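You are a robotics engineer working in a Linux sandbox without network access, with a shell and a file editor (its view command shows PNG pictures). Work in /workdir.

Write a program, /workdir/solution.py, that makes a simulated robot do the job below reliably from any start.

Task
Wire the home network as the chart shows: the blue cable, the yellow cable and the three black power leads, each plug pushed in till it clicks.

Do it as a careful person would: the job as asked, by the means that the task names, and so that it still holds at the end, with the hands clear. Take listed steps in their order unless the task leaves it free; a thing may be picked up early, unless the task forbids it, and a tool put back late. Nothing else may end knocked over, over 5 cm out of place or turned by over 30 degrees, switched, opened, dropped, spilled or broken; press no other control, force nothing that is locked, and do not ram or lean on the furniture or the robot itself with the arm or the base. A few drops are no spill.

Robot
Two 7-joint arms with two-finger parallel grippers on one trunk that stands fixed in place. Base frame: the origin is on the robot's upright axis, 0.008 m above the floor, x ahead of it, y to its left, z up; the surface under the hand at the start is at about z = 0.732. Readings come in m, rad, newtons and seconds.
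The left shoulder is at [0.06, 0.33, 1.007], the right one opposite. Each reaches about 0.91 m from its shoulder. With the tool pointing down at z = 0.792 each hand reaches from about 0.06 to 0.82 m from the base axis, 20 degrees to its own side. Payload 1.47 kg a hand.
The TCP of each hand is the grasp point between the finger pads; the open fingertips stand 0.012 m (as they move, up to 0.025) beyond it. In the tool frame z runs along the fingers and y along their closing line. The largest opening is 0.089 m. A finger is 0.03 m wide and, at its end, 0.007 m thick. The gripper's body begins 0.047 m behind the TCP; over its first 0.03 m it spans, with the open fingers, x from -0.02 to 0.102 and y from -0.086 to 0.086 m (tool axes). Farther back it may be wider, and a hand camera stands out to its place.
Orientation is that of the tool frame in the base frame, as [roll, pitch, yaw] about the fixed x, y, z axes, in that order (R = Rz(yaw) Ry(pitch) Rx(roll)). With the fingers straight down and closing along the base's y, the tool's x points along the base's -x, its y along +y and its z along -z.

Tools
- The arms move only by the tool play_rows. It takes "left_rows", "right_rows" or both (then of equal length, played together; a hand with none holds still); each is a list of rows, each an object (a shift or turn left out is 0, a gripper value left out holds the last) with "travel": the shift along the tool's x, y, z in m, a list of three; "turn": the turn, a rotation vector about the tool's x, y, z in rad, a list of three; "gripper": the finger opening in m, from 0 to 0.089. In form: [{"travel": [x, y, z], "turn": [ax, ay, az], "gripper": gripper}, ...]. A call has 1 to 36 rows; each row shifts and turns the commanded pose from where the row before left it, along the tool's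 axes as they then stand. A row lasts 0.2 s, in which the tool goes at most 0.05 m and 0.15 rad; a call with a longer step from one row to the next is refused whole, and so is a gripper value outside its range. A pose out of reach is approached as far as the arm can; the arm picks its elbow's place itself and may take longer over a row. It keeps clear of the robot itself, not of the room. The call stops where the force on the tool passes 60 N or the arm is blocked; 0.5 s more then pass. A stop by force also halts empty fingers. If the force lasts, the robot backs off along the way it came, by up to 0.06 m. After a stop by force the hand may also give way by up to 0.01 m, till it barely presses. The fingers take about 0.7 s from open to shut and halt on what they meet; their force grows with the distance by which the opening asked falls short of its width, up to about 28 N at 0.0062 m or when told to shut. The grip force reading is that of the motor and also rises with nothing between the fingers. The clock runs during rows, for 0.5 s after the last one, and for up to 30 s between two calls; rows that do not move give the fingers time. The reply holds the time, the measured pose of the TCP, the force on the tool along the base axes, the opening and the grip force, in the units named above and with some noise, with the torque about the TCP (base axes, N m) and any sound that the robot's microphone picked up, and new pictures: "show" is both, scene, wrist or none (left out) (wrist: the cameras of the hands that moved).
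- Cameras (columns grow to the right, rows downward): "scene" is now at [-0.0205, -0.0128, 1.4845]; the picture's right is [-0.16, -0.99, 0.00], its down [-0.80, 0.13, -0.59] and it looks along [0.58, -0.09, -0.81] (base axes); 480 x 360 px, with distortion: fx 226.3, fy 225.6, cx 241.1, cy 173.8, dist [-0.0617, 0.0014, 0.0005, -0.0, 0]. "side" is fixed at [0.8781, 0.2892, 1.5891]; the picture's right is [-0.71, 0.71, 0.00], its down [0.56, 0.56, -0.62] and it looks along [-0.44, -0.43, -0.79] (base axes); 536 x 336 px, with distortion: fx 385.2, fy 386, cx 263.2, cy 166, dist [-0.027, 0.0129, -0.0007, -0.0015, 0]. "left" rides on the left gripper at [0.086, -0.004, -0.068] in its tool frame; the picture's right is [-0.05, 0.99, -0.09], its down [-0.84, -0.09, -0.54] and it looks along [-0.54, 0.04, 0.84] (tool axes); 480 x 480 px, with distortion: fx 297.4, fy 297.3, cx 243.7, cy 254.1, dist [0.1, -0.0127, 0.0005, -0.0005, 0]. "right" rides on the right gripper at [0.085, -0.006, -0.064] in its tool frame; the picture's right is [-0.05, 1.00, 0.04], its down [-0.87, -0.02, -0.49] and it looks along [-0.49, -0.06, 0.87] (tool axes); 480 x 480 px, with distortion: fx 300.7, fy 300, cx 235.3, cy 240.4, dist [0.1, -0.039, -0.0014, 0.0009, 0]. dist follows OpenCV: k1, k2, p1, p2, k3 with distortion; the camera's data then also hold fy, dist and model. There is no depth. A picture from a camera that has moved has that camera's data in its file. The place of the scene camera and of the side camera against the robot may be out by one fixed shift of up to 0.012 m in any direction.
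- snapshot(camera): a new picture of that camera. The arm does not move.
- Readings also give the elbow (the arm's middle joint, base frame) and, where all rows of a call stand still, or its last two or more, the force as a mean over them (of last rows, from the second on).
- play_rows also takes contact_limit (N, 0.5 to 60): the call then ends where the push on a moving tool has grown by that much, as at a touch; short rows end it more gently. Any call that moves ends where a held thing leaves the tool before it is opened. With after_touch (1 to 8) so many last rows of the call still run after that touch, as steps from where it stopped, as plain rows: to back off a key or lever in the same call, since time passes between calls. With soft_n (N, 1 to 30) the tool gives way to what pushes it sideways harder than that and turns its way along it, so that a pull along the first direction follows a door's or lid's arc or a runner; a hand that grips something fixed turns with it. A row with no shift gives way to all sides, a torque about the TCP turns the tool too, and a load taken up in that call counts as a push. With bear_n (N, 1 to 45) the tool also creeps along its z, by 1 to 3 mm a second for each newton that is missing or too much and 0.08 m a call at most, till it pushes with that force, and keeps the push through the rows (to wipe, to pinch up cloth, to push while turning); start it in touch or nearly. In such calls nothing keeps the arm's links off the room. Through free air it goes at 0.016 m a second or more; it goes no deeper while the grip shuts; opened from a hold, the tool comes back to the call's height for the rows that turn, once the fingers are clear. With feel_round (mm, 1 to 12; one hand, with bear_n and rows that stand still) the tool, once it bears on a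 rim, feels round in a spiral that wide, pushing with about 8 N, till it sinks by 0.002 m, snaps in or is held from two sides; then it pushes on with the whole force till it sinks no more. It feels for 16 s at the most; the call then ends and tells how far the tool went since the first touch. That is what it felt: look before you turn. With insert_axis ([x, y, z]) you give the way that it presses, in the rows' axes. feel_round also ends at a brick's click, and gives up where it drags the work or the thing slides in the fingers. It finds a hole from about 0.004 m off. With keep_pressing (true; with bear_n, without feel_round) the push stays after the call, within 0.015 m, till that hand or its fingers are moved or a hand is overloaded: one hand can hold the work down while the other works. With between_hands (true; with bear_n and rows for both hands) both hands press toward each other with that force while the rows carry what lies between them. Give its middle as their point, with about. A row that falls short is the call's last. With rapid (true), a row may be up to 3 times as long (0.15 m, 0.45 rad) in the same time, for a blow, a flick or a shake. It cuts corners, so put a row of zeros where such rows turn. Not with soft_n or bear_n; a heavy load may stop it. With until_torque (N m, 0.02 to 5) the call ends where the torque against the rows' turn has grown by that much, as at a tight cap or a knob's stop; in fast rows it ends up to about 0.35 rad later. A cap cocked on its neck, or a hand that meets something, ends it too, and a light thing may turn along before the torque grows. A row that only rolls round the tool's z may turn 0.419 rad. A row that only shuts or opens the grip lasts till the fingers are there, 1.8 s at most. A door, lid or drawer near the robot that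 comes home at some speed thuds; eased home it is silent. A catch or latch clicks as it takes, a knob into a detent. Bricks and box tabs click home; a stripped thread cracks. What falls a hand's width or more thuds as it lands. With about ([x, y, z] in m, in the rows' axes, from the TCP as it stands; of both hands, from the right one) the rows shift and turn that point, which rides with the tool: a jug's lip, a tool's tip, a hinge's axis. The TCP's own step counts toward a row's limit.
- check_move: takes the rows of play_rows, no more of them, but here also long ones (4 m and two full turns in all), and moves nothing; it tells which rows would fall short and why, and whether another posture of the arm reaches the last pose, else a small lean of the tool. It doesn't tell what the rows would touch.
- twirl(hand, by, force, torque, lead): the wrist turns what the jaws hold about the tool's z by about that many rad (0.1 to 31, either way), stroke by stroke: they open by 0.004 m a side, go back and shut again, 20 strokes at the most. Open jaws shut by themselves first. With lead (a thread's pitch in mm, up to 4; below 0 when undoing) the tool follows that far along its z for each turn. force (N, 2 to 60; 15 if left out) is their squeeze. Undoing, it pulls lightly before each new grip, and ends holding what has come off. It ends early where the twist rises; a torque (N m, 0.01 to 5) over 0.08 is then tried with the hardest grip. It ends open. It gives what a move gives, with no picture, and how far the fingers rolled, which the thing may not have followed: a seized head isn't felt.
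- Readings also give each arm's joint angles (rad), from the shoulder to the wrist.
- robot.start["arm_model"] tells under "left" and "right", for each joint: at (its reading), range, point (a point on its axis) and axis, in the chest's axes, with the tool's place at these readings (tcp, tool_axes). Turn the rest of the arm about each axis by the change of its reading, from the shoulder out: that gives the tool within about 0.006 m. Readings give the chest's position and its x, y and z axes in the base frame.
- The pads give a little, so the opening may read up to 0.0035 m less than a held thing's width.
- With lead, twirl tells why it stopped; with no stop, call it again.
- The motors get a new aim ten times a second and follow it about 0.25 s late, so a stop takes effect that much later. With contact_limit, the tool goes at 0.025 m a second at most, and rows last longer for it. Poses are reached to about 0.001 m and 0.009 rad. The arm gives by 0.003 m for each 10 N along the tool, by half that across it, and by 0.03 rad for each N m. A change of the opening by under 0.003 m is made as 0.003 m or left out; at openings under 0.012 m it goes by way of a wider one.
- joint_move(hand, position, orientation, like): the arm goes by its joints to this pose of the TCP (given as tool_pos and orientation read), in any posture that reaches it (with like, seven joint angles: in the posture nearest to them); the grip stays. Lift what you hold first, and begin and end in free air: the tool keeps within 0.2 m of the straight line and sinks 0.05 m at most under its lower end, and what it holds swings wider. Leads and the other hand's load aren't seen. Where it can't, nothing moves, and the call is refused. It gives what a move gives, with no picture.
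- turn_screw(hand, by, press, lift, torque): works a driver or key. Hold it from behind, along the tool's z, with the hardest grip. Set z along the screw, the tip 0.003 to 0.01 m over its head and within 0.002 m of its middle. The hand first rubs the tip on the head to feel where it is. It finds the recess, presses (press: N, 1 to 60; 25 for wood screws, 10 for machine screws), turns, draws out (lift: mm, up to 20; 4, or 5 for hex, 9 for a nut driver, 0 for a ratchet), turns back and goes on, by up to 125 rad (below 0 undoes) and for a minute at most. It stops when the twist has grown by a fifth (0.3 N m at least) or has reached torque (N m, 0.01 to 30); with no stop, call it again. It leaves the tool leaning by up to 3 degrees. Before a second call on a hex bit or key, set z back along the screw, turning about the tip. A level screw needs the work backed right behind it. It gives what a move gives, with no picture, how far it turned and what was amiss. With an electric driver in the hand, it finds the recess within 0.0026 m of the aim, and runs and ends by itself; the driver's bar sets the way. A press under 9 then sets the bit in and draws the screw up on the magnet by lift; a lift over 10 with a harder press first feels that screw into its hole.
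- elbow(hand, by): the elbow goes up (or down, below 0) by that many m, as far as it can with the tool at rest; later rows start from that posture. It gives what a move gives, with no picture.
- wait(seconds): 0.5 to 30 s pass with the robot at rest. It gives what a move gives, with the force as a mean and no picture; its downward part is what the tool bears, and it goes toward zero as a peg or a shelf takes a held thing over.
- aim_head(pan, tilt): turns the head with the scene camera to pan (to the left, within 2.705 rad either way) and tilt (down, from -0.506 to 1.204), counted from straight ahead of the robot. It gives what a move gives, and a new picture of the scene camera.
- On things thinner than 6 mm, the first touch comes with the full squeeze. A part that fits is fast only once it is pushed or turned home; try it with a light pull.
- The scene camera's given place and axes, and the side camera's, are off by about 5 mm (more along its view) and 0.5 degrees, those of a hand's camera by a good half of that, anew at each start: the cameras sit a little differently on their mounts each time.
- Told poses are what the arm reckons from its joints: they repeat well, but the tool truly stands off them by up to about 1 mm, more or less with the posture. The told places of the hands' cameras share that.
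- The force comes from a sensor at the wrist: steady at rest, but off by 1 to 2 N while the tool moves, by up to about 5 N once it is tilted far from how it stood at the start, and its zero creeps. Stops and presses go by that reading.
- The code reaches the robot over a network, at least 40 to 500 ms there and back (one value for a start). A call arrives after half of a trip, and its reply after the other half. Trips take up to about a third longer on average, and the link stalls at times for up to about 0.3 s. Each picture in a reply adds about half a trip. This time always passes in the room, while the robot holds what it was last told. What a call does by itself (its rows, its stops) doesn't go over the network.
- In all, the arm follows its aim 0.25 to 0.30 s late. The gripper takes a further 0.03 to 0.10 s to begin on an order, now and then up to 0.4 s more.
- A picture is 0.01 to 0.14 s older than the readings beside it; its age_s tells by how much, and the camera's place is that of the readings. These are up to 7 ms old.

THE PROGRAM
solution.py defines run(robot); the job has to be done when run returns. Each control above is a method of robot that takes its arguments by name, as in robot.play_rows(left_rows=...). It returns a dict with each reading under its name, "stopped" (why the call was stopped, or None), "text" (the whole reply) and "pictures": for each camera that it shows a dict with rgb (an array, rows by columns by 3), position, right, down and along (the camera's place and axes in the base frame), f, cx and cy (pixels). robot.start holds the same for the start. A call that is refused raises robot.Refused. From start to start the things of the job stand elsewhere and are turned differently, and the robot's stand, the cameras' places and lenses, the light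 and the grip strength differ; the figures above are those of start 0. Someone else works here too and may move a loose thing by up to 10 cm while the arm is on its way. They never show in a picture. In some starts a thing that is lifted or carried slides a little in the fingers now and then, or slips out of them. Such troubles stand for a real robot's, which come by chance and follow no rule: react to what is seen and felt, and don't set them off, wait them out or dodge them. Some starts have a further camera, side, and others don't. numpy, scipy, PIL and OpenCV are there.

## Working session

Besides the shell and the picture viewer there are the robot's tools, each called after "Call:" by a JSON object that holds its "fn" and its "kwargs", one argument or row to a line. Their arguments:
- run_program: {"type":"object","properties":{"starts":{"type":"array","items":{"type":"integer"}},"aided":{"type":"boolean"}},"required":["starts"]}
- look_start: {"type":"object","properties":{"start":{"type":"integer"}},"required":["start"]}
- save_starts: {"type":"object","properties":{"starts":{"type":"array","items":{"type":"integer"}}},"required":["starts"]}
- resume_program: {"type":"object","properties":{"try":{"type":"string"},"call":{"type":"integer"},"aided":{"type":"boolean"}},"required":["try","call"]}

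Start 0 reads:
t: 0.0
left_tool_pos: [0.4602, 0.0478, 1.0162]
left_orientation: [3.141, 0.0, 3.14]
left_contact_force: [0.0, 0.0, 0.0]
left_ft_torque: [0.0, 0.0, 0.0]
left_grip_width: 0.0889
left_grasp_force: 0.1
left_joint angles: [0.415, 0.04, 0.204, 1.854, -0.009, 1.248, -2.522]
left_elbow: [0.1131, 0.2951, 1.2979]
right_tool_pos: [0.3941, -0.3122, 1.0846]
right_orientation: [3.141, 0.0, -3.141]
right_contact_force: [0.0, 0.0, 0.0]
right_ft_torque: [0.0, 0.0, 0.0]
right_grip_width: 0.0889
right_grasp_force: 0.0
right_joint angles: [1.356, -0.888, -0.796, 2.114, -0.595, 1.71, -2.45]
right_elbow: [0.0531, -0.5369, 1.2201]
chest position: [-0.0002, -0.0001, 1.007]
chest axes: [[1.0, -0.0001, 0.0], [0.0001, 1.0, 0.0], [0.0, 0.0, 1.0]]
head pan, tilt: [-0.155, 0.939]
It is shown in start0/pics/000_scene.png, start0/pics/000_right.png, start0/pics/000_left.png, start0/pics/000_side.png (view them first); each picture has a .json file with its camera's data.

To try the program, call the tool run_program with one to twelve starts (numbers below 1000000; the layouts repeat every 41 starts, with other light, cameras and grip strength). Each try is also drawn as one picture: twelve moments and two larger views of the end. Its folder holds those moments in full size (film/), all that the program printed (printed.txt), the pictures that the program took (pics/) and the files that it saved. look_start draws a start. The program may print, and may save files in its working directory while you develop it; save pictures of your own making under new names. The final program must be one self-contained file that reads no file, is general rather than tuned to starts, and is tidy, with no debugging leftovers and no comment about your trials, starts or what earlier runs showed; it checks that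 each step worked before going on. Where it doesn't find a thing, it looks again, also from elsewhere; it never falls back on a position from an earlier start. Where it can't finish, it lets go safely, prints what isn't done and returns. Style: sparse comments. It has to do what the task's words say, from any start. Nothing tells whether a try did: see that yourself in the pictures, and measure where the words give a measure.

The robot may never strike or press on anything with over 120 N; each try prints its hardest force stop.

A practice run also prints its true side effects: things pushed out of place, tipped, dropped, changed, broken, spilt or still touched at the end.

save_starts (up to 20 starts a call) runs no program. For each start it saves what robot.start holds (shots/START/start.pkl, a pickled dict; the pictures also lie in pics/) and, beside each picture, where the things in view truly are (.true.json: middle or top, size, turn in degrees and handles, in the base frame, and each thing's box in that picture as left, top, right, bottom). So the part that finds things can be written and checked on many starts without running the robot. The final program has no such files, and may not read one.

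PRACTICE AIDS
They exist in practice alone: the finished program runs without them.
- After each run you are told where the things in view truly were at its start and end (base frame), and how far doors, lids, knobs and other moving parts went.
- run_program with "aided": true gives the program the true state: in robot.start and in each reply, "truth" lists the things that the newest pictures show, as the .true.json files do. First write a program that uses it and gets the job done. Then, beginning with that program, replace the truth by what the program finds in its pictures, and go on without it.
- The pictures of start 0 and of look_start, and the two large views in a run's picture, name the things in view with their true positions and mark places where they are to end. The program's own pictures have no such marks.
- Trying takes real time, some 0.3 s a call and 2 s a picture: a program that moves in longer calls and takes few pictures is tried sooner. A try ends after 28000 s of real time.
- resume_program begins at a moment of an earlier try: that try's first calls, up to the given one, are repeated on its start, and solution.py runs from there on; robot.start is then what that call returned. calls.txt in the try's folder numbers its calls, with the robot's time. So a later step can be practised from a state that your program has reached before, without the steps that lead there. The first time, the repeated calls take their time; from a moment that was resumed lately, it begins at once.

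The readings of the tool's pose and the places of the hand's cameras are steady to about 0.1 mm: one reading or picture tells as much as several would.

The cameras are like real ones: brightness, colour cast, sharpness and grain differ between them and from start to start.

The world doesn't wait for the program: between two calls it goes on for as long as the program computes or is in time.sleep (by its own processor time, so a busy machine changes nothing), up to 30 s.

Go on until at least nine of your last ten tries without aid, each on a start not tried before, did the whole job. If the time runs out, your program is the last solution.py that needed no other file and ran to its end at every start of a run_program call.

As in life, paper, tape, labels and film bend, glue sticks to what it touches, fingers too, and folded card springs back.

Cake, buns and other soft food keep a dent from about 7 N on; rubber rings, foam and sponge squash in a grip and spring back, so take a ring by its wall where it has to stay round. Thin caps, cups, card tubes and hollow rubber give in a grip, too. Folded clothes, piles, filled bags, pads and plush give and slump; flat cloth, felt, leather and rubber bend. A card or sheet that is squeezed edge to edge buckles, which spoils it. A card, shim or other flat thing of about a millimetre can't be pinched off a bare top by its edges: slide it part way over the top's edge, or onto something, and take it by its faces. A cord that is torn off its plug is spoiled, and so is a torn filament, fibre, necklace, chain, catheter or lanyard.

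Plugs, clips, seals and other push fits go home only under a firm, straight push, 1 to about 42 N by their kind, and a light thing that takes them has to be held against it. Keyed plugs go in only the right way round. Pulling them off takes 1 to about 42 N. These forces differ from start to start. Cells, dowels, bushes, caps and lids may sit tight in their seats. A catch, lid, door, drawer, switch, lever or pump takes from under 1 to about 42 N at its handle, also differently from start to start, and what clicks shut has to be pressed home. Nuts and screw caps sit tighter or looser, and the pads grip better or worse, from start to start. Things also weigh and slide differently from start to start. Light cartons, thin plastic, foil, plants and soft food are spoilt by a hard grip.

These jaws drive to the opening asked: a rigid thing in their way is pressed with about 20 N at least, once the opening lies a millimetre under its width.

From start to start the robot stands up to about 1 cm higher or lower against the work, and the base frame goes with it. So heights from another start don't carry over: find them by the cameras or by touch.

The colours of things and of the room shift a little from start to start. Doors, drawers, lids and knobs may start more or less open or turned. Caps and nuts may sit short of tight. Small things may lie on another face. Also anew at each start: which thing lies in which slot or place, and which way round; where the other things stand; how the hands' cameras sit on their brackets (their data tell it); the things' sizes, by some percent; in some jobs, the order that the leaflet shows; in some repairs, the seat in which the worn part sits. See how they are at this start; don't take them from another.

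```bash
cd /workdir; ls -laR . | head -50; cat start0/pics/*.json; nproc; free -g; python3 -c "import cv2, scipy, numpy; print(cv2.__version__, scipy.__version__, numpy.__version__)"; pip list 2>/dev/null
```

```text
.:
total 16
drwxr-xr-x  4 agent agent 4096 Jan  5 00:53 .
drwxr-xr-x 22 root  root  4096 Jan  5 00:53 ..
drwxr-xr-x  2 agent agent 4096 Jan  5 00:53 pics
drwxr-xr-x  3 agent agent 4096 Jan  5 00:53 start0

./pics:
total 8
drwxr-xr-x 2 agent agent 4096 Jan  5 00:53 .
drwxr-xr-x 4 agent agent 4096 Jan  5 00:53 ..

./start0:
total 12
drwxr-xr-x 3 agent agent 4096 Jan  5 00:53 .
drwxr-xr-x 4 agent agent 4096 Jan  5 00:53 ..
drwxr-xr-x 2 agent agent 4096 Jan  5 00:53 pics

./start0/pics:
total 1108
drwxr-xr-x 2 agent agent   4096 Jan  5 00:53 .
drwxr-xr-x 3 agent agent   4096 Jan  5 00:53 ..
-rw-r--r-- 1 agent agent    273 Jan  1  1970 000_left.json
-rw-r--r-- 1 agent agent 275815 Jan  1  1970 000_left.png
-rw-r--r-- 1 agent agent    275 Jan  1  1970 000_right.json
-rw-r--r-- 1 agent agent 287955 Jan  1  1970 000_right.png
-rw-r--r-- 1 agent agent    277 Jan  1  1970 000_scene.json
-rw-r--r-- 1 agent agent 228421 Jan  1  1970 000_scene.png
-rw-r--r-- 1 agent agent    276 Jan  1  1970 000_side.json
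-rw-r--r-- 1 agent agent 307456 Jan  1  1970 000_side.png
{"position": [0.3745, 0.0449, 1.0839], "right": [0.0541, 0.9947, 0.0874], "down": [0.837, -0.0929, 0.5393], "along": [0.5446, 0.0439, -0.8376], "f": 297.4, "cx": 243.7, "cy": 254.1, "fy": 297.3, "dist": [0.1, -0.0127, 0.0005, -0.0005, 0], "model": "radial", "age_s": 0.101}{"position": [0.3108, -0.3174, 1.1482], "right": [0.0456, 0.9981, -0.0404], "down": [0.8697, -0.0197, 0.4931], "along": [0.4914, -0.0576, -0.869], "f": 300.7, "cx": 235.3, "cy": 240.4, "fy": 300.0, "dist": [0.1, -0.039, -0.0014, 0.0009, 0], "model": "radial", "age_s": 0.093}{"position": [-0.0205, -0.0128, 1.4845], "right": [-0.1551, -0.9879, 0.0], "down": [-0.7974, 0.1252, -0.5903], "along": [0.5832, -0.0916, -0.8072], "f": 226.3, "cx": 241.1, "cy": 173.8, "fy": 225.6, "dist": [-0.0617, 0.0014, 0.0005, -0.0, 0], "model": "radial", "age_s": 0.109}{"position": [0.8781, 0.2892, 1.5891], "right": [-0.7065, 0.7077, 0.0], "down": [0.5579, 0.557, -0.6152], "along": [-0.4354, -0.4346, -0.7884], "f": 385.2, "cx": 263.2, "cy": 166.0, "fy": 386.0, "dist": [-0.027, 0.0129, -0.0007, -0.0015, 0], "model": "radial", "age_s": 0.089}2
               total        used        free      shared  buff/cache   available
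Mem:               3           0           3           0           0           3
Swap:              0           0           0
4.12.0 1.16.1 2.3.5
```

View /workdir/start0/pics/000_scene.png

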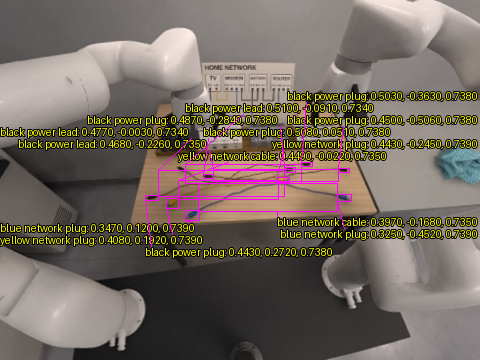

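View /workdir/start0/pics/000_right.png

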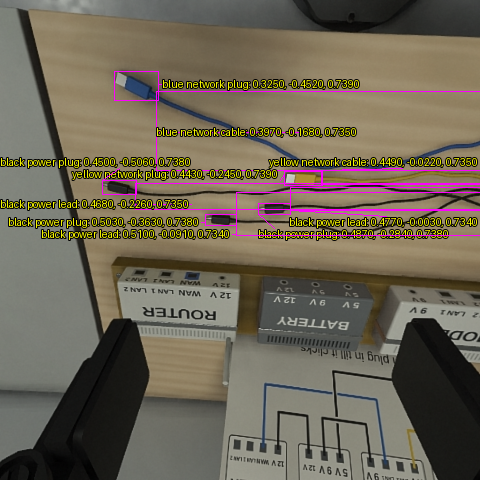

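View /workdir/start0/pics/000_left.png

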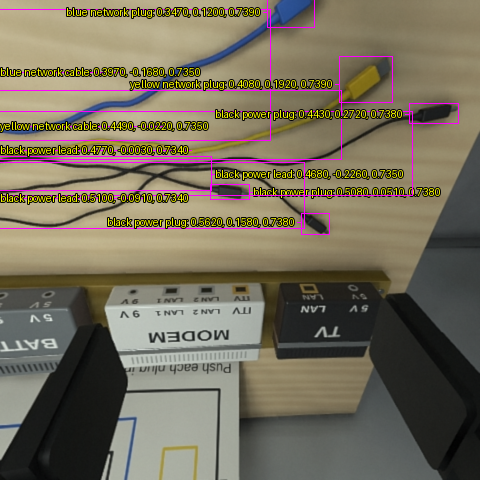

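View /workdir/start0/pics/000_side.png

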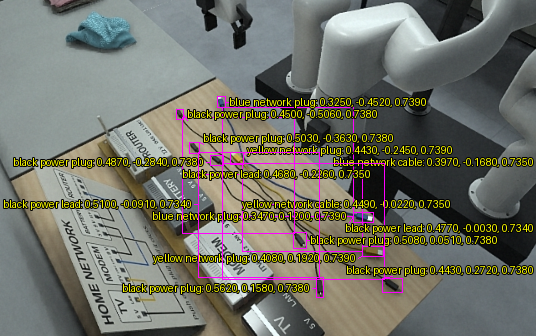

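Call:
{"fn": "save_starts", "kwargs": {
  "starts": [0,1,2,3,4,5,6,7,8,9,10,11,12,13,14,15,16,17,18,19]
}}

```text
shots/0: start.pkl, pics/000_scene.true.json, pics/000_right.true.json, pics/000_left.true.json, pics/000_side.true.json
shots/1: start.pkl, pics/000_scene.true.json, pics/000_right.true.json, pics/000_left.true.json, pics/000_side.true.json
shots/2: start.pkl, pics/000_scene.true.json, pics/000_right.true.json, pics/000_left.true.json, pics/000_side.true.json
shots/3: start.pkl, pics/000_scene.true.json, pics/000_right.true.json, pics/000_left.true.json, pics/000_side.true.json
shots/4: start.pkl, pics/000_scene.true.json, pics/000_right.true.json, pics/000_left.true.json, pics/000_side.true.json
shots/5: start.pkl, pics/000_scene.true.json, pics/000_right.true.json, pics/000_left.true.json, pics/000_side.true.json
shots/6: start.pkl, pics/000_scene.true.json, pics/000_right.true.json, pics/000_left.true.json, pics/000_side.true.json
shots/7: start.pkl, pics/000_scene.true.json, pics/000_right.true.json, pics/000_left.true.json, pics/000_side.true.json
start 8: the simulator could not run this start; take another
shots/9: start.pkl, pics/000_scene.true.json, pics/000_right.true.json, pics/000_left.true.json, pics/000_side.true.json
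shots/10: start.pkl, pics/000_scene.true.json, pics/000_right.true.json, pics/000_left.true.json, pics/000_side.true.json
shots/11: start.pkl, pics/000_scene.true.json, pics/000_right.true.json, pics/000_left.true.json, pics/000_side.true.json
shots/12: start.pkl, pics/000_scene.true.json, pics/000_right.true.json, pics/000_left.true.json, pics/000_side.true.json
shots/13: start.pkl, pics/000_scene.true.json, pics/000_right.true.json, pics/000_left.true.json, pics/000_side.true.json
shots/14: start.pkl, pics/000_scene.true.json, pics/000_right.true.json, pics/000_left.true.json, pics/000_side.true.json
shots/15: start.pkl, pics/000_scene.true.json, pics/000_right.true.json, pics/000_left.true.json, pics/000_side.true.json
shots/16: start.pkl, pics/000_scene.true.json, pics/000_right.true.json, pics/000_left.true.json, pics/000_side.true.json
shots/17: start.pkl, pics/000_scene.true.json, pics/000_right.true.json, pics/000_left.true.json, pics/000_side.true.json
shots/18: start.pkl, pics/000_scene.true.json, pics/000_right.true.json, pics/000_left.true.json, pics/000_side.true.json
shots/19: start.pkl, pics/000_scene.true.json, pics/000_right.true.json, pics/000_left.true.json, pics/000_side.true.json
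```

Call:
{"fn": "save_starts", "kwargs": {
  "starts": [20,21,22,23,24,25,26,27,28,29,30,31,32,33,34,35,36,37,38,39]
}}

```text
shots/20: start.pkl, pics/000_scene.true.json, pics/000_right.true.json, pics/000_left.true.json, pics/000_side.true.json
shots/21: start.pkl, pics/000_scene.true.json, pics/000_right.true.json, pics/000_left.true.json, pics/000_side.true.json
shots/22: start.pkl, pics/000_scene.true.json, pics/000_right.true.json, pics/000_left.true.json, pics/000_side.true.json
shots/23: start.pkl, pics/000_scene.true.json, pics/000_right.true.json, pics/000_left.true.json, pics/000_side.true.json
shots/24: start.pkl, pics/000_scene.true.json, pics/000_right.true.json, pics/000_left.true.json, pics/000_side.true.json
shots/25: start.pkl, pics/000_scene.true.json, pics/000_right.true.json, pics/000_left.true.json, pics/000_side.true.json
shots/26: start.pkl, pics/000_scene.true.json, pics/000_right.true.json, pics/000_left.true.json, pics/000_side.true.json
shots/27: start.pkl, pics/000_scene.true.json, pics/000_right.true.json, pics/000_left.true.json, pics/000_side.true.json
shots/28: start.pkl, pics/000_scene.true.json, pics/000_right.true.json, pics/000_left.true.json, pics/000_side.true.json
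shots/29: start.pkl, pics/000_scene.true.json, pics/000_right.true.json, pics/000_left.true.json, pics/000_side.true.json
shots/30: start.pkl, pics/000_scene.true.json, pics/000_right.true.json, pics/000_left.true.json, pics/000_side.true.json
shots/31: start.pkl, pics/000_scene.true.json, pics/000_right.true.json, pics/000_left.true.json, pics/000_side.true.json
shots/32: start.pkl, pics/000_scene.true.json, pics/000_right.true.json, pics/000_left.true.json, pics/000_side.true.json
shots/33: start.pkl, pics/000_scene.true.json, pics/000_right.true.json, pics/000_left.true.json, pics/000_side.true.json
shots/34: start.pkl, pics/000_scene.true.json, pics/000_right.true.json, pics/000_left.true.json, pics/000_side.true.json
shots/35: start.pkl, pics/000_scene.true.json, pics/000_right.true.json, pics/000_left.true.json, pics/000_side.true.json
shots/36: start.pkl, pics/000_scene.true.json, pics/000_right.true.json, pics/000_left.true.json, pics/000_side.true.json
shots/37: start.pkl, pics/000_scene.true.json, pics/000_right.true.json, pics/000_left.true.json, pics/000_side.true.json
shots/38: start.pkl, pics/000_scene.true.json, pics/000_right.true.json, pics/000_left.true.json, pics/000_side.true.json
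shots/39: start.pkl, pics/000_scene.true.json, pics/000_right.true.json, pics/000_left.true.json, pics/000_side.true.json
```

```bash
cd /workdir; ls shots/0 shots/0/pics; cat shots/0/pics/000_scene.true.json; echo; python3 -c "
import pickle
s=pickle.load(open('shots/0/start.pkl','rb'))
for k,v in s.items():
    if k=='pictures':
        for c,p in v.items():
            print(c,{a:(b if a!='rgb' else b.shape) for a,b in p.items()})
    else: print(k,':',v)
"; python3 -c "import torch" ; python3 -c "import sklearn"; python3 -c "import skimage"; python3 -c "import numba"; python3 -c "import matplotlib";  python3 -c "import mujoco"; which gcc g++ cc clang; python3 --version; fc-list | head
```

```text
shots/0:
pics
start.pkl

shots/0/pics:
000_left.json
000_left.png
000_left.true.json
000_right.json
000_right.png
000_right.true.json
000_scene.json
000_scene.png
000_scene.true.json
000_side.json
000_side.png
000_side.true.json
{"time_s": 0.0, "things": [{"name": "blue network cable", "centre": [0.397, -0.168, 0.735], "corners": [[0.358, 0.099, 0.739], [0.336, -0.431, 0.739], [0.336, -0.431, 0.739], [0.358, 0.099, 0.739]], "top_z": 0.739, "box": [198, 183, 337, 211]}, {"name": "blue network plug", "centre": [0.347, 0.12, 0.739], "size": [0.015, 0.013, 0.05], "yaw": 26.0, "tilt": 90, "foot_top_z": [0.732, 0.745], "box": [185, 210, 199, 220]}, {"name": "blue network plug", "centre": [0.325, -0.452, 0.739], "size": [0.015, 0.013, 0.05], "yaw": 153.0, "tilt": 90, "foot_top_z": [0.732, 0.745], "box": [337, 194, 351, 201]}, {"name": "yellow network cable", "centre": [0.449, -0.022, 0.735], "corners": [[0.42, 0.172, 0.739], [0.446, -0.222, 0.739], [0.446, -0.222, 0.739], [0.42, 0.172, 0.739]], "top_z": 0.739, "box": [178, 180, 278, 199]}, {"name": "yellow network plug", "centre":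 [0.408, 0.192, 0.739], "size": [0.015, 0.013, 0.05], "yaw": 33.0, "tilt": 90, "foot_top_z": [0.732, 0.745], "box": [166, 198, 178, 208]}, {"name": "yellow network plug", "centre": [0.443, -0.245, 0.739], "size": [0.015, 0.013, 0.05], "yaw": 175.0, "tilt": 90, "foot_top_z": [0.732, 0.745], "box": [277, 177, 289, 182]}, {"name": "black power lead", "centre": [0.468, -0.226, 0.735], "corners": [[0.503, 0.03, 0.738], [0.455, -0.486, 0.738], [0.455, -0.486, 0.738], [0.503, 0.03, 0.738]], "top_z": 0.738, "box": [213, 169, 338, 181]}, {"name": "black power plug", "centre": [0.508, 0.051, 0.738], "size": [0.012, 0.012, 0.046], "yaw": -13.0, "tilt": 90, "foot_top_z": [0.732, 0.744], "box": [203, 174, 213, 178]}, {"name": "black power plug", "centre": [0.45, -0.506, 0.738], "size": [0.012, 0.012, 0.046], "yaw": 164.0, "tilt": 90, "foot_top_z": [0.732, 0.744], "box": [338, 168, 349, 172]}, {"name": "black power lead", "centre": [0.477, -0.003, 0.734], "corners": [[0.445, 0.251, 0.738], [0.487, -0.262, 0.738], [0.487, -0.262, 0.738], [0.445, 0.251, 0.738]], "top_z": 0.738, "box": [158, 170, 284, 196]}, {"name": "black power plug", "centre": [0.443, 0.272, 0.738], "size": [0.012, 0.012, 0.046], "yaw": 5.0, "tilt": 90, "foot_top_z": [0.732, 0.744], "box": [145, 195, 158, 200]}, {"name": "black power plug", "centre": [0.487, -0.284, 0.738], "size": [0.012, 0.012, 0.046], "yaw": -178.0, "tilt": 90, "foot_top_z": [0.732, 0.744], "box": [284, 167, 295, 172]}, {"name": "black power lead", "centre": [0.51, -0.091, 0.734], "corners": [[0.549, 0.142, 0.738], [0.506, -0.342, 0.738], [0.506, -0.342, 0.738], [0.549, 0.142, 0.738]], "top_z": 0.738, "box": [185, 164, 301, 183]}, {"name": "black power plug", "centre": [0.562, 0.158, 0.738], "size": [0.012, 0.012, 0.046], "yaw": -40.0, "tilt": 90,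 "foot_top_z": [0.732, 0.744]}, {"name": "black power plug", "centre": [0.503, -0.363, 0.738], "size": [0.012, 0.012, 0.046], "yaw": 173.0, "tilt": 90, "foot_top_z": [0.732, 0.744], "box": [301, 162, 312, 166]}]}
stopped : None
text : t: 0.0
left_tool_pos: [0.4602, 0.0478, 1.0162]
left_orientation: [3.141, 0.0, 3.14]
left_contact_force: [0.0, 0.0, 0.0]
left_ft_torque: [0.0, 0.0, 0.0]
left_grip_width: 0.0889
left_grasp_force: 0.1
left_joint angles: [0.415, 0.04, 0.204, 1.854, -0.009, 1.248, -2.522]
left_elbow: [0.1131, 0.2951, 1.2979]
right_tool_pos: [0.3941, -0.3122, 1.0846]
right_orientation: [3.141, 0.0, -3.141]
right_contact_force: [0.0, 0.0, 0.0]
right_ft_torque: [0.0, 0.0, 0.0]
right_grip_width: 0.0889
right_grasp_force: 0.0
right_joint angles: [1.356, -0.888, -0.796, 2.114, -0.595, 1.71, -2.45]
right_elbow: [0.0531, -0.5369, 1.2201]
chest position: [-0.0002, -0.0001, 1.007]
chest axes: [[1.0, -0.0001, 0.0], [0.0001, 1.0, 0.0], [0.0, 0.0, 1.0]]
head pan, tilt: [-0.155, 0.939]
t : 0.0
left_tool_pos : [0.4602, 0.0478, 1.0162]
left_orientation : [3.141, 0.0, 3.14]
left_contact_force : [0.0, 0.0, 0.0]
left_ft_torque : [0.0, 0.0, 0.0]
left_grip_width : 0.0889
left_grasp_force : 0.1
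left_joint angles : [0.415, 0.04, 0.204, 1.854, -0.009, 1.248, -2.522]
left_elbow : [0.1131, 0.2951, 1.2979]
right_tool_pos : [0.3941, -0.3122, 1.0846]
right_orientation : [3.141, 0.0, -3.141]
right_contact_force : [0.0, 0.0, 0.0]
right_ft_torque : [0.0, 0.0, 0.0]
right_grip_width : 0.0889
right_grasp_force : 0.0
right_joint angles : [1.356, -0.888, -0.796, 2.114, -0.595, 1.71, -2.45]
right_elbow : [0.0531, -0.5369, 1.2201]
chest position : [-0.0002, -0.0001, 1.007]
chest axes : [[1.0, -0.0001, 0.0], [0.0001, 1.0, 0.0], [0.0, 0.0, 1.0]]
head pan, tilt : [-0.155, 0.939]
scene {'position': array([-0.0205, -0.0128,  1.4845]), 'right': array([-0.1551, -0.9879,  0.    ]), 'down': array([-0.7974,  0.1252, -0.5903]), 'along': array([ 0.5832, -0.0916, -0.8072]), 'f': 226.3, 'cx': 241.1, 'cy': 173.8, 'fy': 225.6, 'dist': array([-0.0617,  0.0014,  0.0005, -0.    ,  0.    ]), 'model': 'radial', 'age_s': 0.109, 'rgb': (360, 480, 3)}
right {'position': array([ 0.3108, -0.3174,  1.1482]), 'right': array([ 0.0456,  0.9981, -0.0404]), 'down': array([ 0.8697, -0.0197,  0.4931]), 'along': array([ 0.4914, -0.0576, -0.869 ]), 'f': 300.7, 'cx': 235.3, 'cy': 240.4, 'fy': 300.0, 'dist': array([ 0.1   , -0.039 , -0.0014,  0.0009,  0.    ]), 'model': 'radial', 'age_s': 0.093, 'rgb': (480, 480, 3)}
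left {'position': array([0.3745, 0.0449, 1.0839]), 'right': array([0.0541, 0.9947, 0.0874]), 'down': array([ 0.837 , -0.0929,  0.5393]), 'along': array([ 0.5446,  0.0439, -0.8376]), 'f': 297.4, 'cx': 243.7, 'cy': 254.1, 'fy': 297.3, 'dist': array([ 0.1   , -0.0127,  0.0005, -0.0005,  0.    ]), 'model': 'radial', 'age_s': 0.101, 'rgb': (480, 480, 3)}
side {'position': array([0.8781, 0.2892, 1.5891]), 'right': array([-0.7065,  0.7077,  0.    ]), 'down': array([ 0.5579,  0.557 , -0.6152]), 'along': array([-0.4354, -0.4346, -0.7884]), 'f': 385.2, 'cx': 263.2, 'cy': 166.0, 'fy': 386.0, 'dist': array([-0.027 ,  0.0129, -0.0007, -0.0015,  0.    ]), 'model': 'radial', 'age_s': 0.089, 'rgb': (336, 536, 3)}
arm_model : {'left': {'at': [0.41469, 0.03979, 0.20351, 1.85371, -0.00908, 1.24826, -2.52148], 'range': [[-3.05433, 3.05433], [-2.02458, 2.05949], [-3.05433, 3.05433], [-0.05236, 3.15905], [-3.05433, 3.05433], [-1.65806, 3.10669], [-3.05433, 3.05433]], 'point': [[0.06, 0.33, 0.0], [0.06, 0.33, 0.0], [0.0707, 0.3253, 0.2928], [0.1134, 0.2949, 0.2907], [0.398, 0.0922, 0.2558], [0.398, 0.0922, 0.2558], [0.4599, 0.0479, 0.1589]], 'axis': [[0.0, 0.0, -1.0], [0.4029, 0.9152, 0.0], [-0.0365, 0.0161, -0.9992], [0.5795, 0.8149, -0.0081], [-0.7716, 0.5518, 0.3165], [0.5818, 0.8133, 0.0005], [-0.0007, -0.0001, 1.0]], 'slides': [False, False, False, False, False, False, False], 'tcp': [0.46, 0.048, 0.0091], 'tool_axes': [[-1.0, 0.001, -0.0007], [0.001, 1.0, 0.0001], [0.0007, 0.0001, -1.0]]}, 'right': {'at': [1.35647, -0.88785, -0.79622, 2.11412, -0.59463, 1.70972, -2.45097], 'range': [[-3.05433, 3.05433], [-2.02458, 2.05949], [-3.05433, 3.05433], [-0.05236, 3.15905], [-3.05433, 3.05433], [-1.65806, 3.10669], [-3.05433, 3.05433]], 'point': [[0.06, -0.33, 0.0], [0.06, -0.33, 0.0], [0.0117, -0.5521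, 0.1849], [0.0533, -0.5374, 0.2134], [0.3355, -0.3604, 0.3243], [0.3355, -0.3604, 0.3243], [0.3941, -0.3121, 0.2273]], 'axis': [[0.0, 0.0, 1.0], [-0.9771, 0.2127, 0.0], [-0.165, -0.758, 0.631], [-0.5875, 0.5894, 0.5544], [0.7634, 0.6309, 0.1383], [-0.637, 0.7709, -0.0005], [0.0001, -0.0005, -1.0]], 'slides': [False, False, False, False, False, False, False], 'tcp': [0.3941, -0.3122, 0.0775], 'tool_axes': [[-1.0, 0.0001, -0.0001], [0.0001, 1.0, -0.0005], [0.0001, -0.0005, -1.0]]}}
Python 3.13.15Traceback (most recent call last):
  File "<string>", line 1, in <module>
    import torch
ModuleNotFoundError: No module named 'torch'
Traceback (most recent call last):
  File "<string>", line 1, in <module>
    import sklearn
ModuleNotFoundError: No module named 'sklearn'
Traceback (most recent call last):
  File "<string>", line 1, in <module>
    import skimage
ModuleNotFoundError: No module named 'skimage'
Traceback (most recent call last):
  File "<string>", line 1, in <module>
    import numba
ModuleNotFoundError: No module named 'numba'
Traceback (most recent call last):
  File "<string>", line 1, in <module>
    import matplotlib
ModuleNotFoundError: No module named 'matplotlib'
which: no gcc in (/usr/local/sbin:/usr/local/bin:/usr/sbin:/usr/bin:/sbin:/bin)
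which: no g++ in (/usr/local/sbin:/usr/local/bin:/usr/sbin:/usr/bin:/sbin:/bin)
which: no cc in (/usr/local/sbin:/usr/local/bin:/usr/sbin:/usr/bin:/sbin:/bin)
which: no clang in (/usr/local/sbin:/usr/local/bin:/usr/sbin:/usr/bin:/sbin:/bin)
bash: fc-list: command not found
```

```bash
cd /workdir; mkdir -p dev v; cat > dev/util.py <<'E'
import pickle, json, numpy as np, cv2, glob, os
def load(n): return pickle.load(open(f'/workdir/shots/{n}/start.pkl','rb'))
def truth(n):
    out={}
    for f in glob.glob(f'/workdir/shots/{n}/pics/*.true.json'):
        for t in json.load(open(f))['things']:
            out[(t['name'],tuple(t['centre']))]=t
    return list(out.values())
def save(name,rgb,s=1):
    if s!=1: rgb=cv2.resize(rgb,None,fx=s,fy=s,interpolation=cv2.INTER_CUBIC)
    if rgb.ndim==2: rgb=np.dstack([rgb]*3)
    cv2.imwrite('/workdir/v/'+name+'.png',np.ascontiguousarray(rgb[...,::-1]))
def tile(ims,n):
    h=max(i.shape[0] for i in ims); w=max(i.shape[1] for i in ims)
    r=(len(ims)+n-1)//n
    o=np.zeros((r*h,n*w,3),np.uint8)
    for k,i in enumerate(ims):
        if i.ndim==2: i=np.dstack([i]*3)
        o[k//n*h:k//n*h+i.shape[0],k%n*w:k%n*w+i.shape[1]]=i
    return o
def lab(im,t):
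    im=np.ascontiguousarray(im.copy()); cv2.putText(im,str(t),(3,15),0,.5,(255,255,0),1); return im
E
cd dev; python3 -c "
from util import *
s=load(0)
save('a',s['pictures']['scene']['rgb'],3)
save('b',tile([s['pictures'][c]['rgb'][::-1,::-1] for c in ('left','right')],2),2)
save('c',tile([lab(load(n)['pictures']['scene']['rgb'],n) for n in (1,2,3,4,5,6,7,9,10,11,12,13)],4))
"
```

```text
(no output)
```

View /workdir/v/a.png

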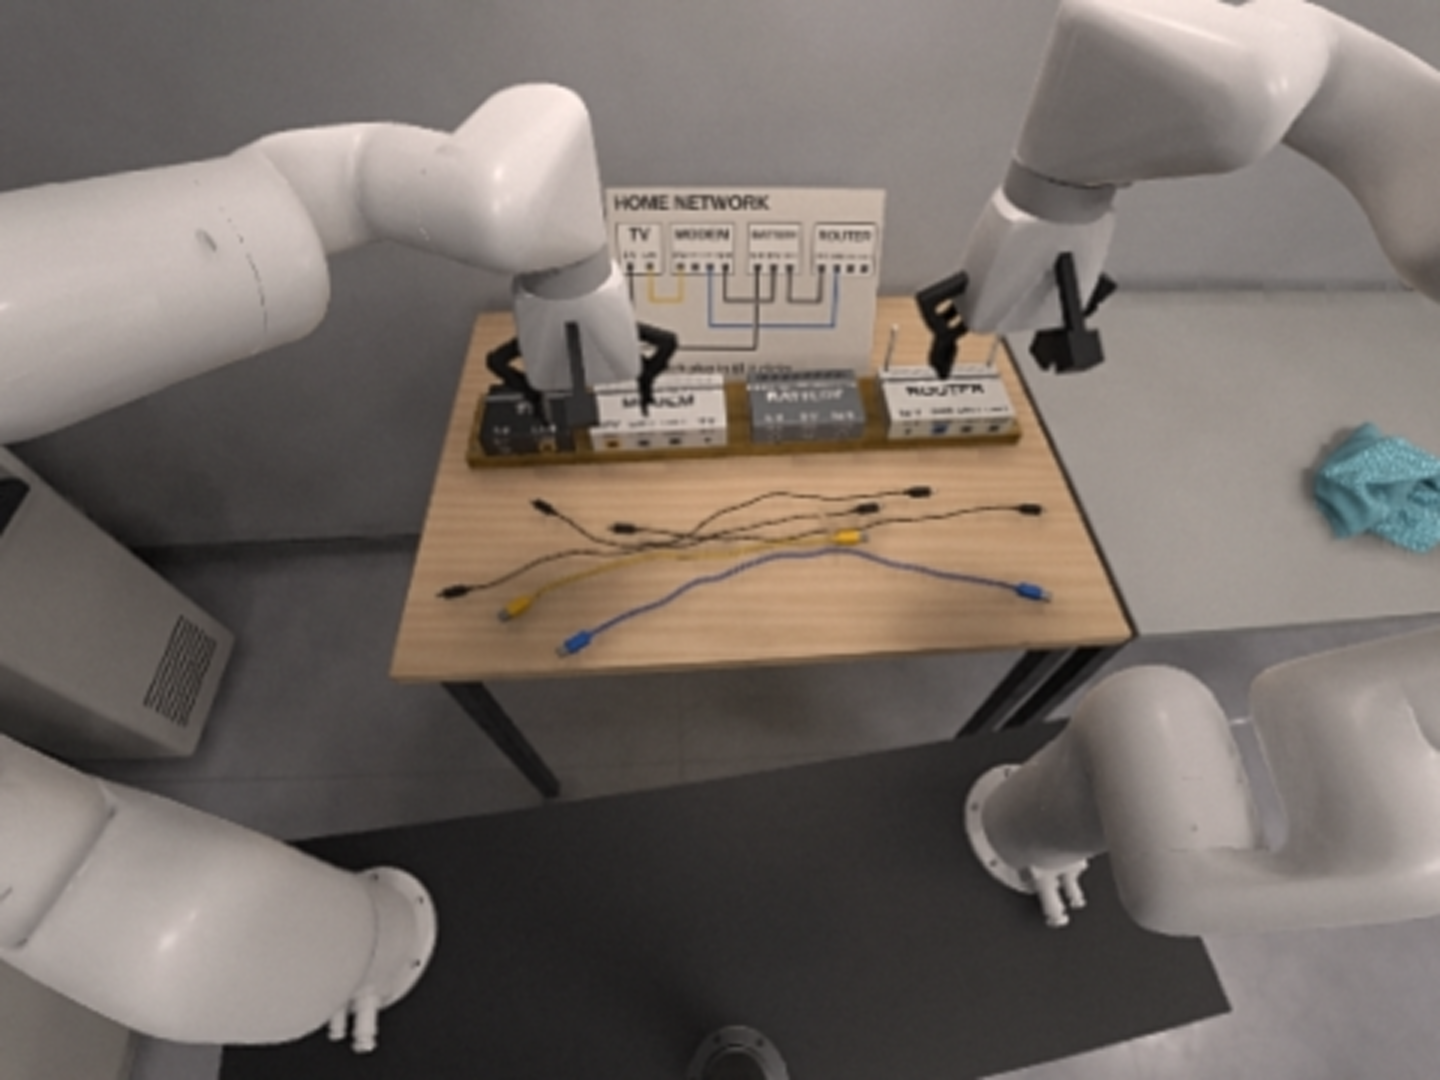

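View /workdir/v/b.png

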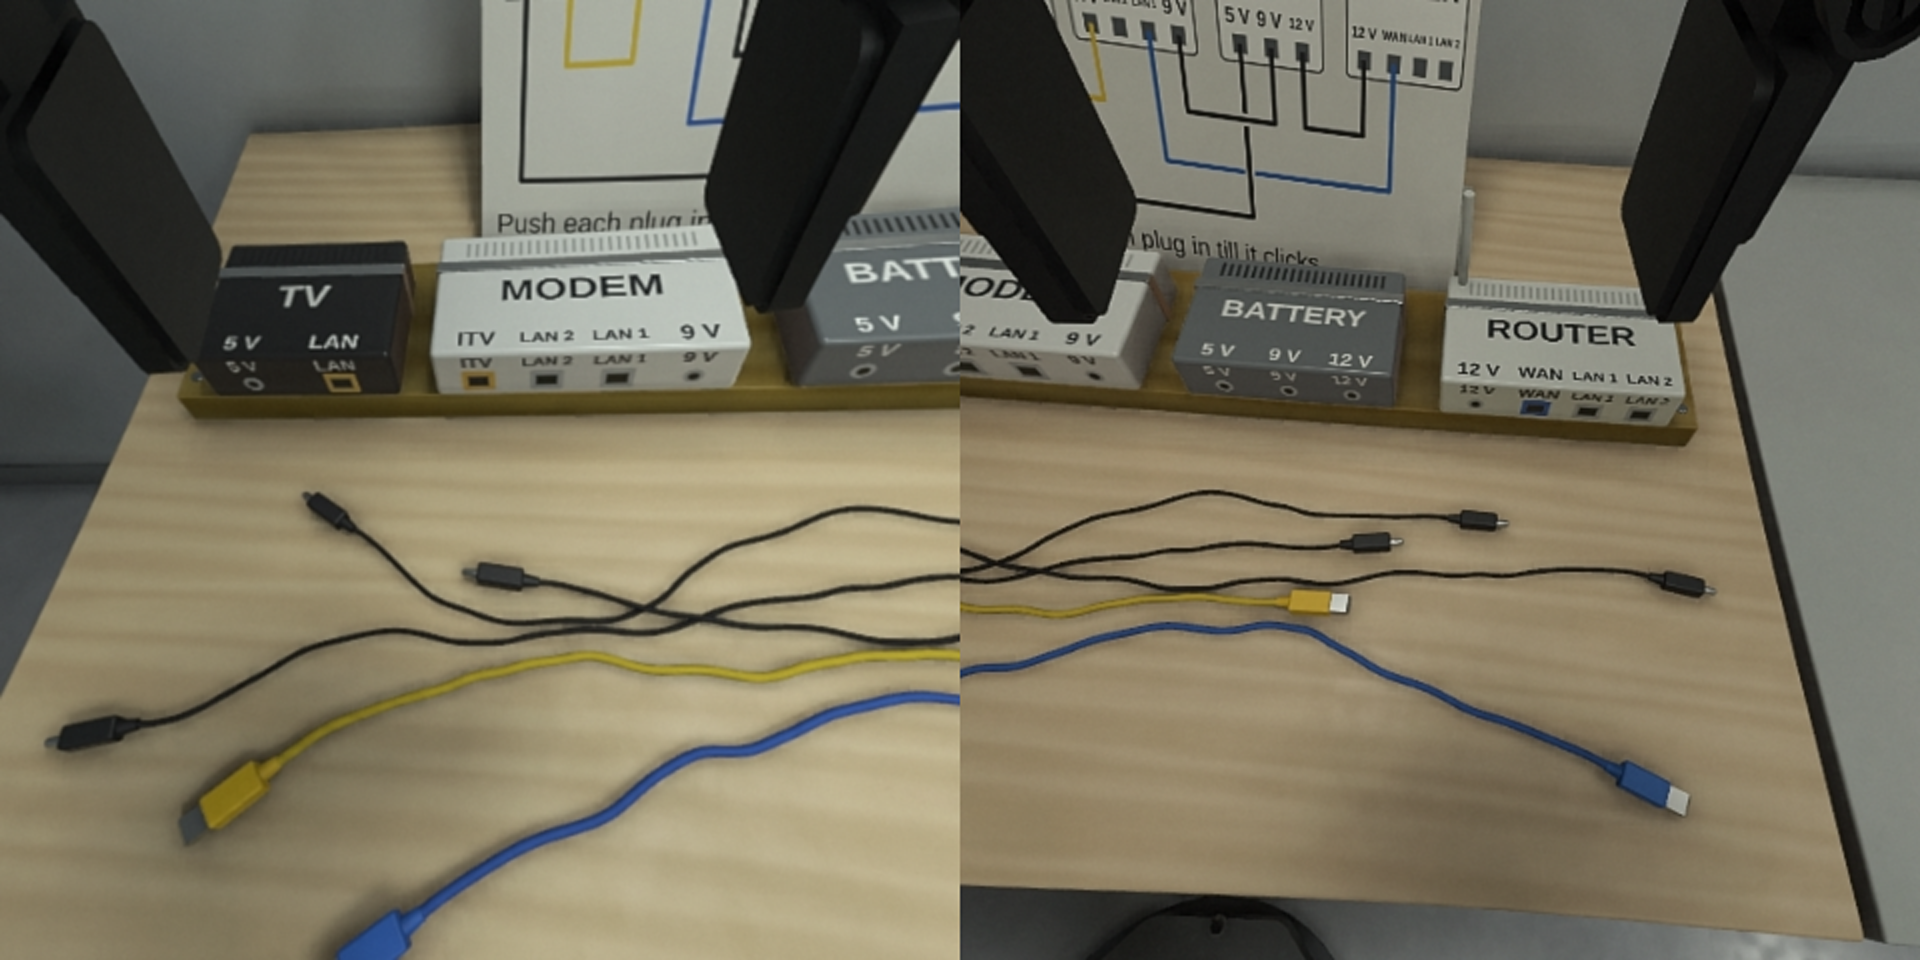

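View /workdir/v/c.png

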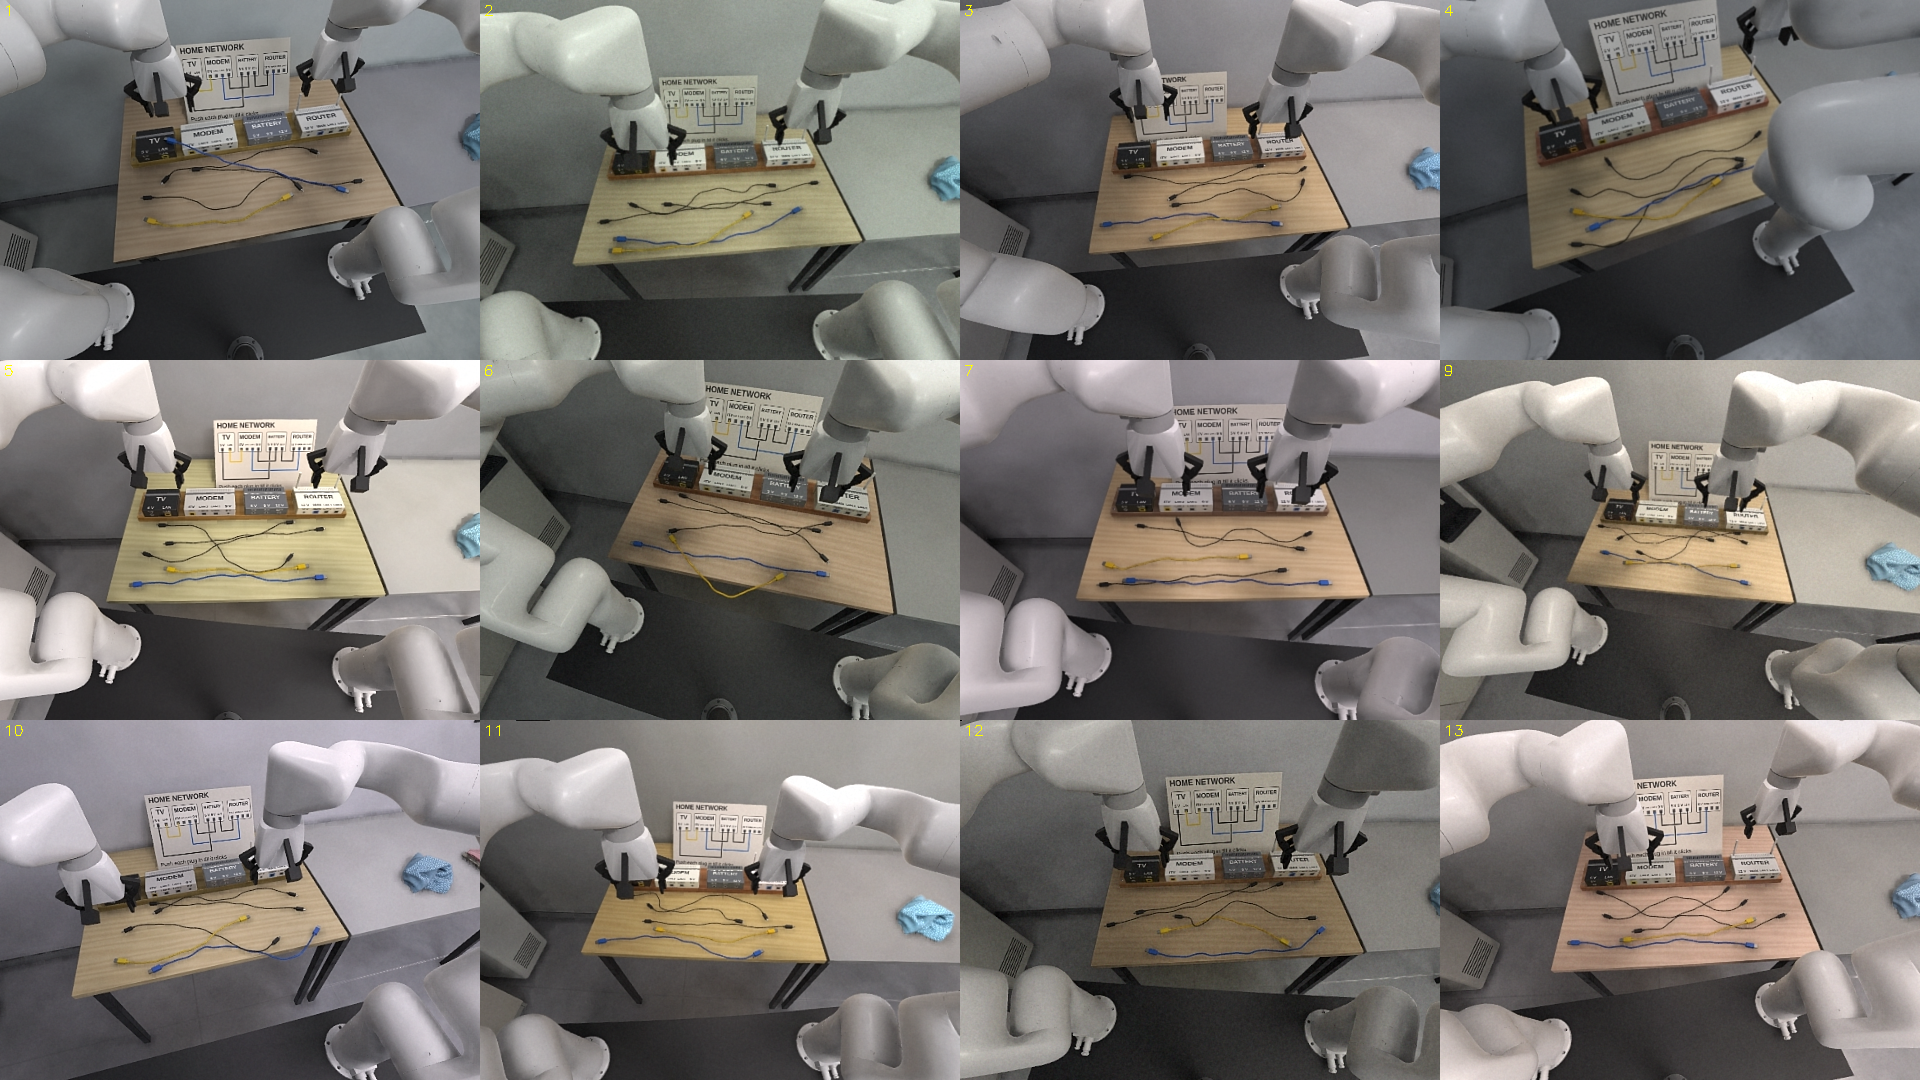

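Call:
{"fn": "save_starts", "kwargs": {
  "starts": [40,41,42,43,49,82,83]
}}

```text
shots/40: start.pkl, pics/000_scene.true.json, pics/000_right.true.json, pics/000_left.true.json, pics/000_side.true.json
shots/41: start.pkl, pics/000_scene.true.json, pics/000_right.true.json, pics/000_left.true.json, pics/000_side.true.json
shots/42: start.pkl, pics/000_scene.true.json, pics/000_right.true.json, pics/000_left.true.json, pics/000_side.true.json
shots/43: start.pkl, pics/000_scene.true.json, pics/000_right.true.json, pics/000_left.true.json, pics/000_side.true.json
start 49: the simulator could not run this start; take another
shots/82: start.pkl, pics/000_scene.true.json, pics/000_right.true.json, pics/000_left.true.json, pics/000_side.true.json
shots/83: start.pkl, pics/000_scene.true.json, pics/000_right.true.json, pics/000_left.true.json, pics/000_side.true.json
```

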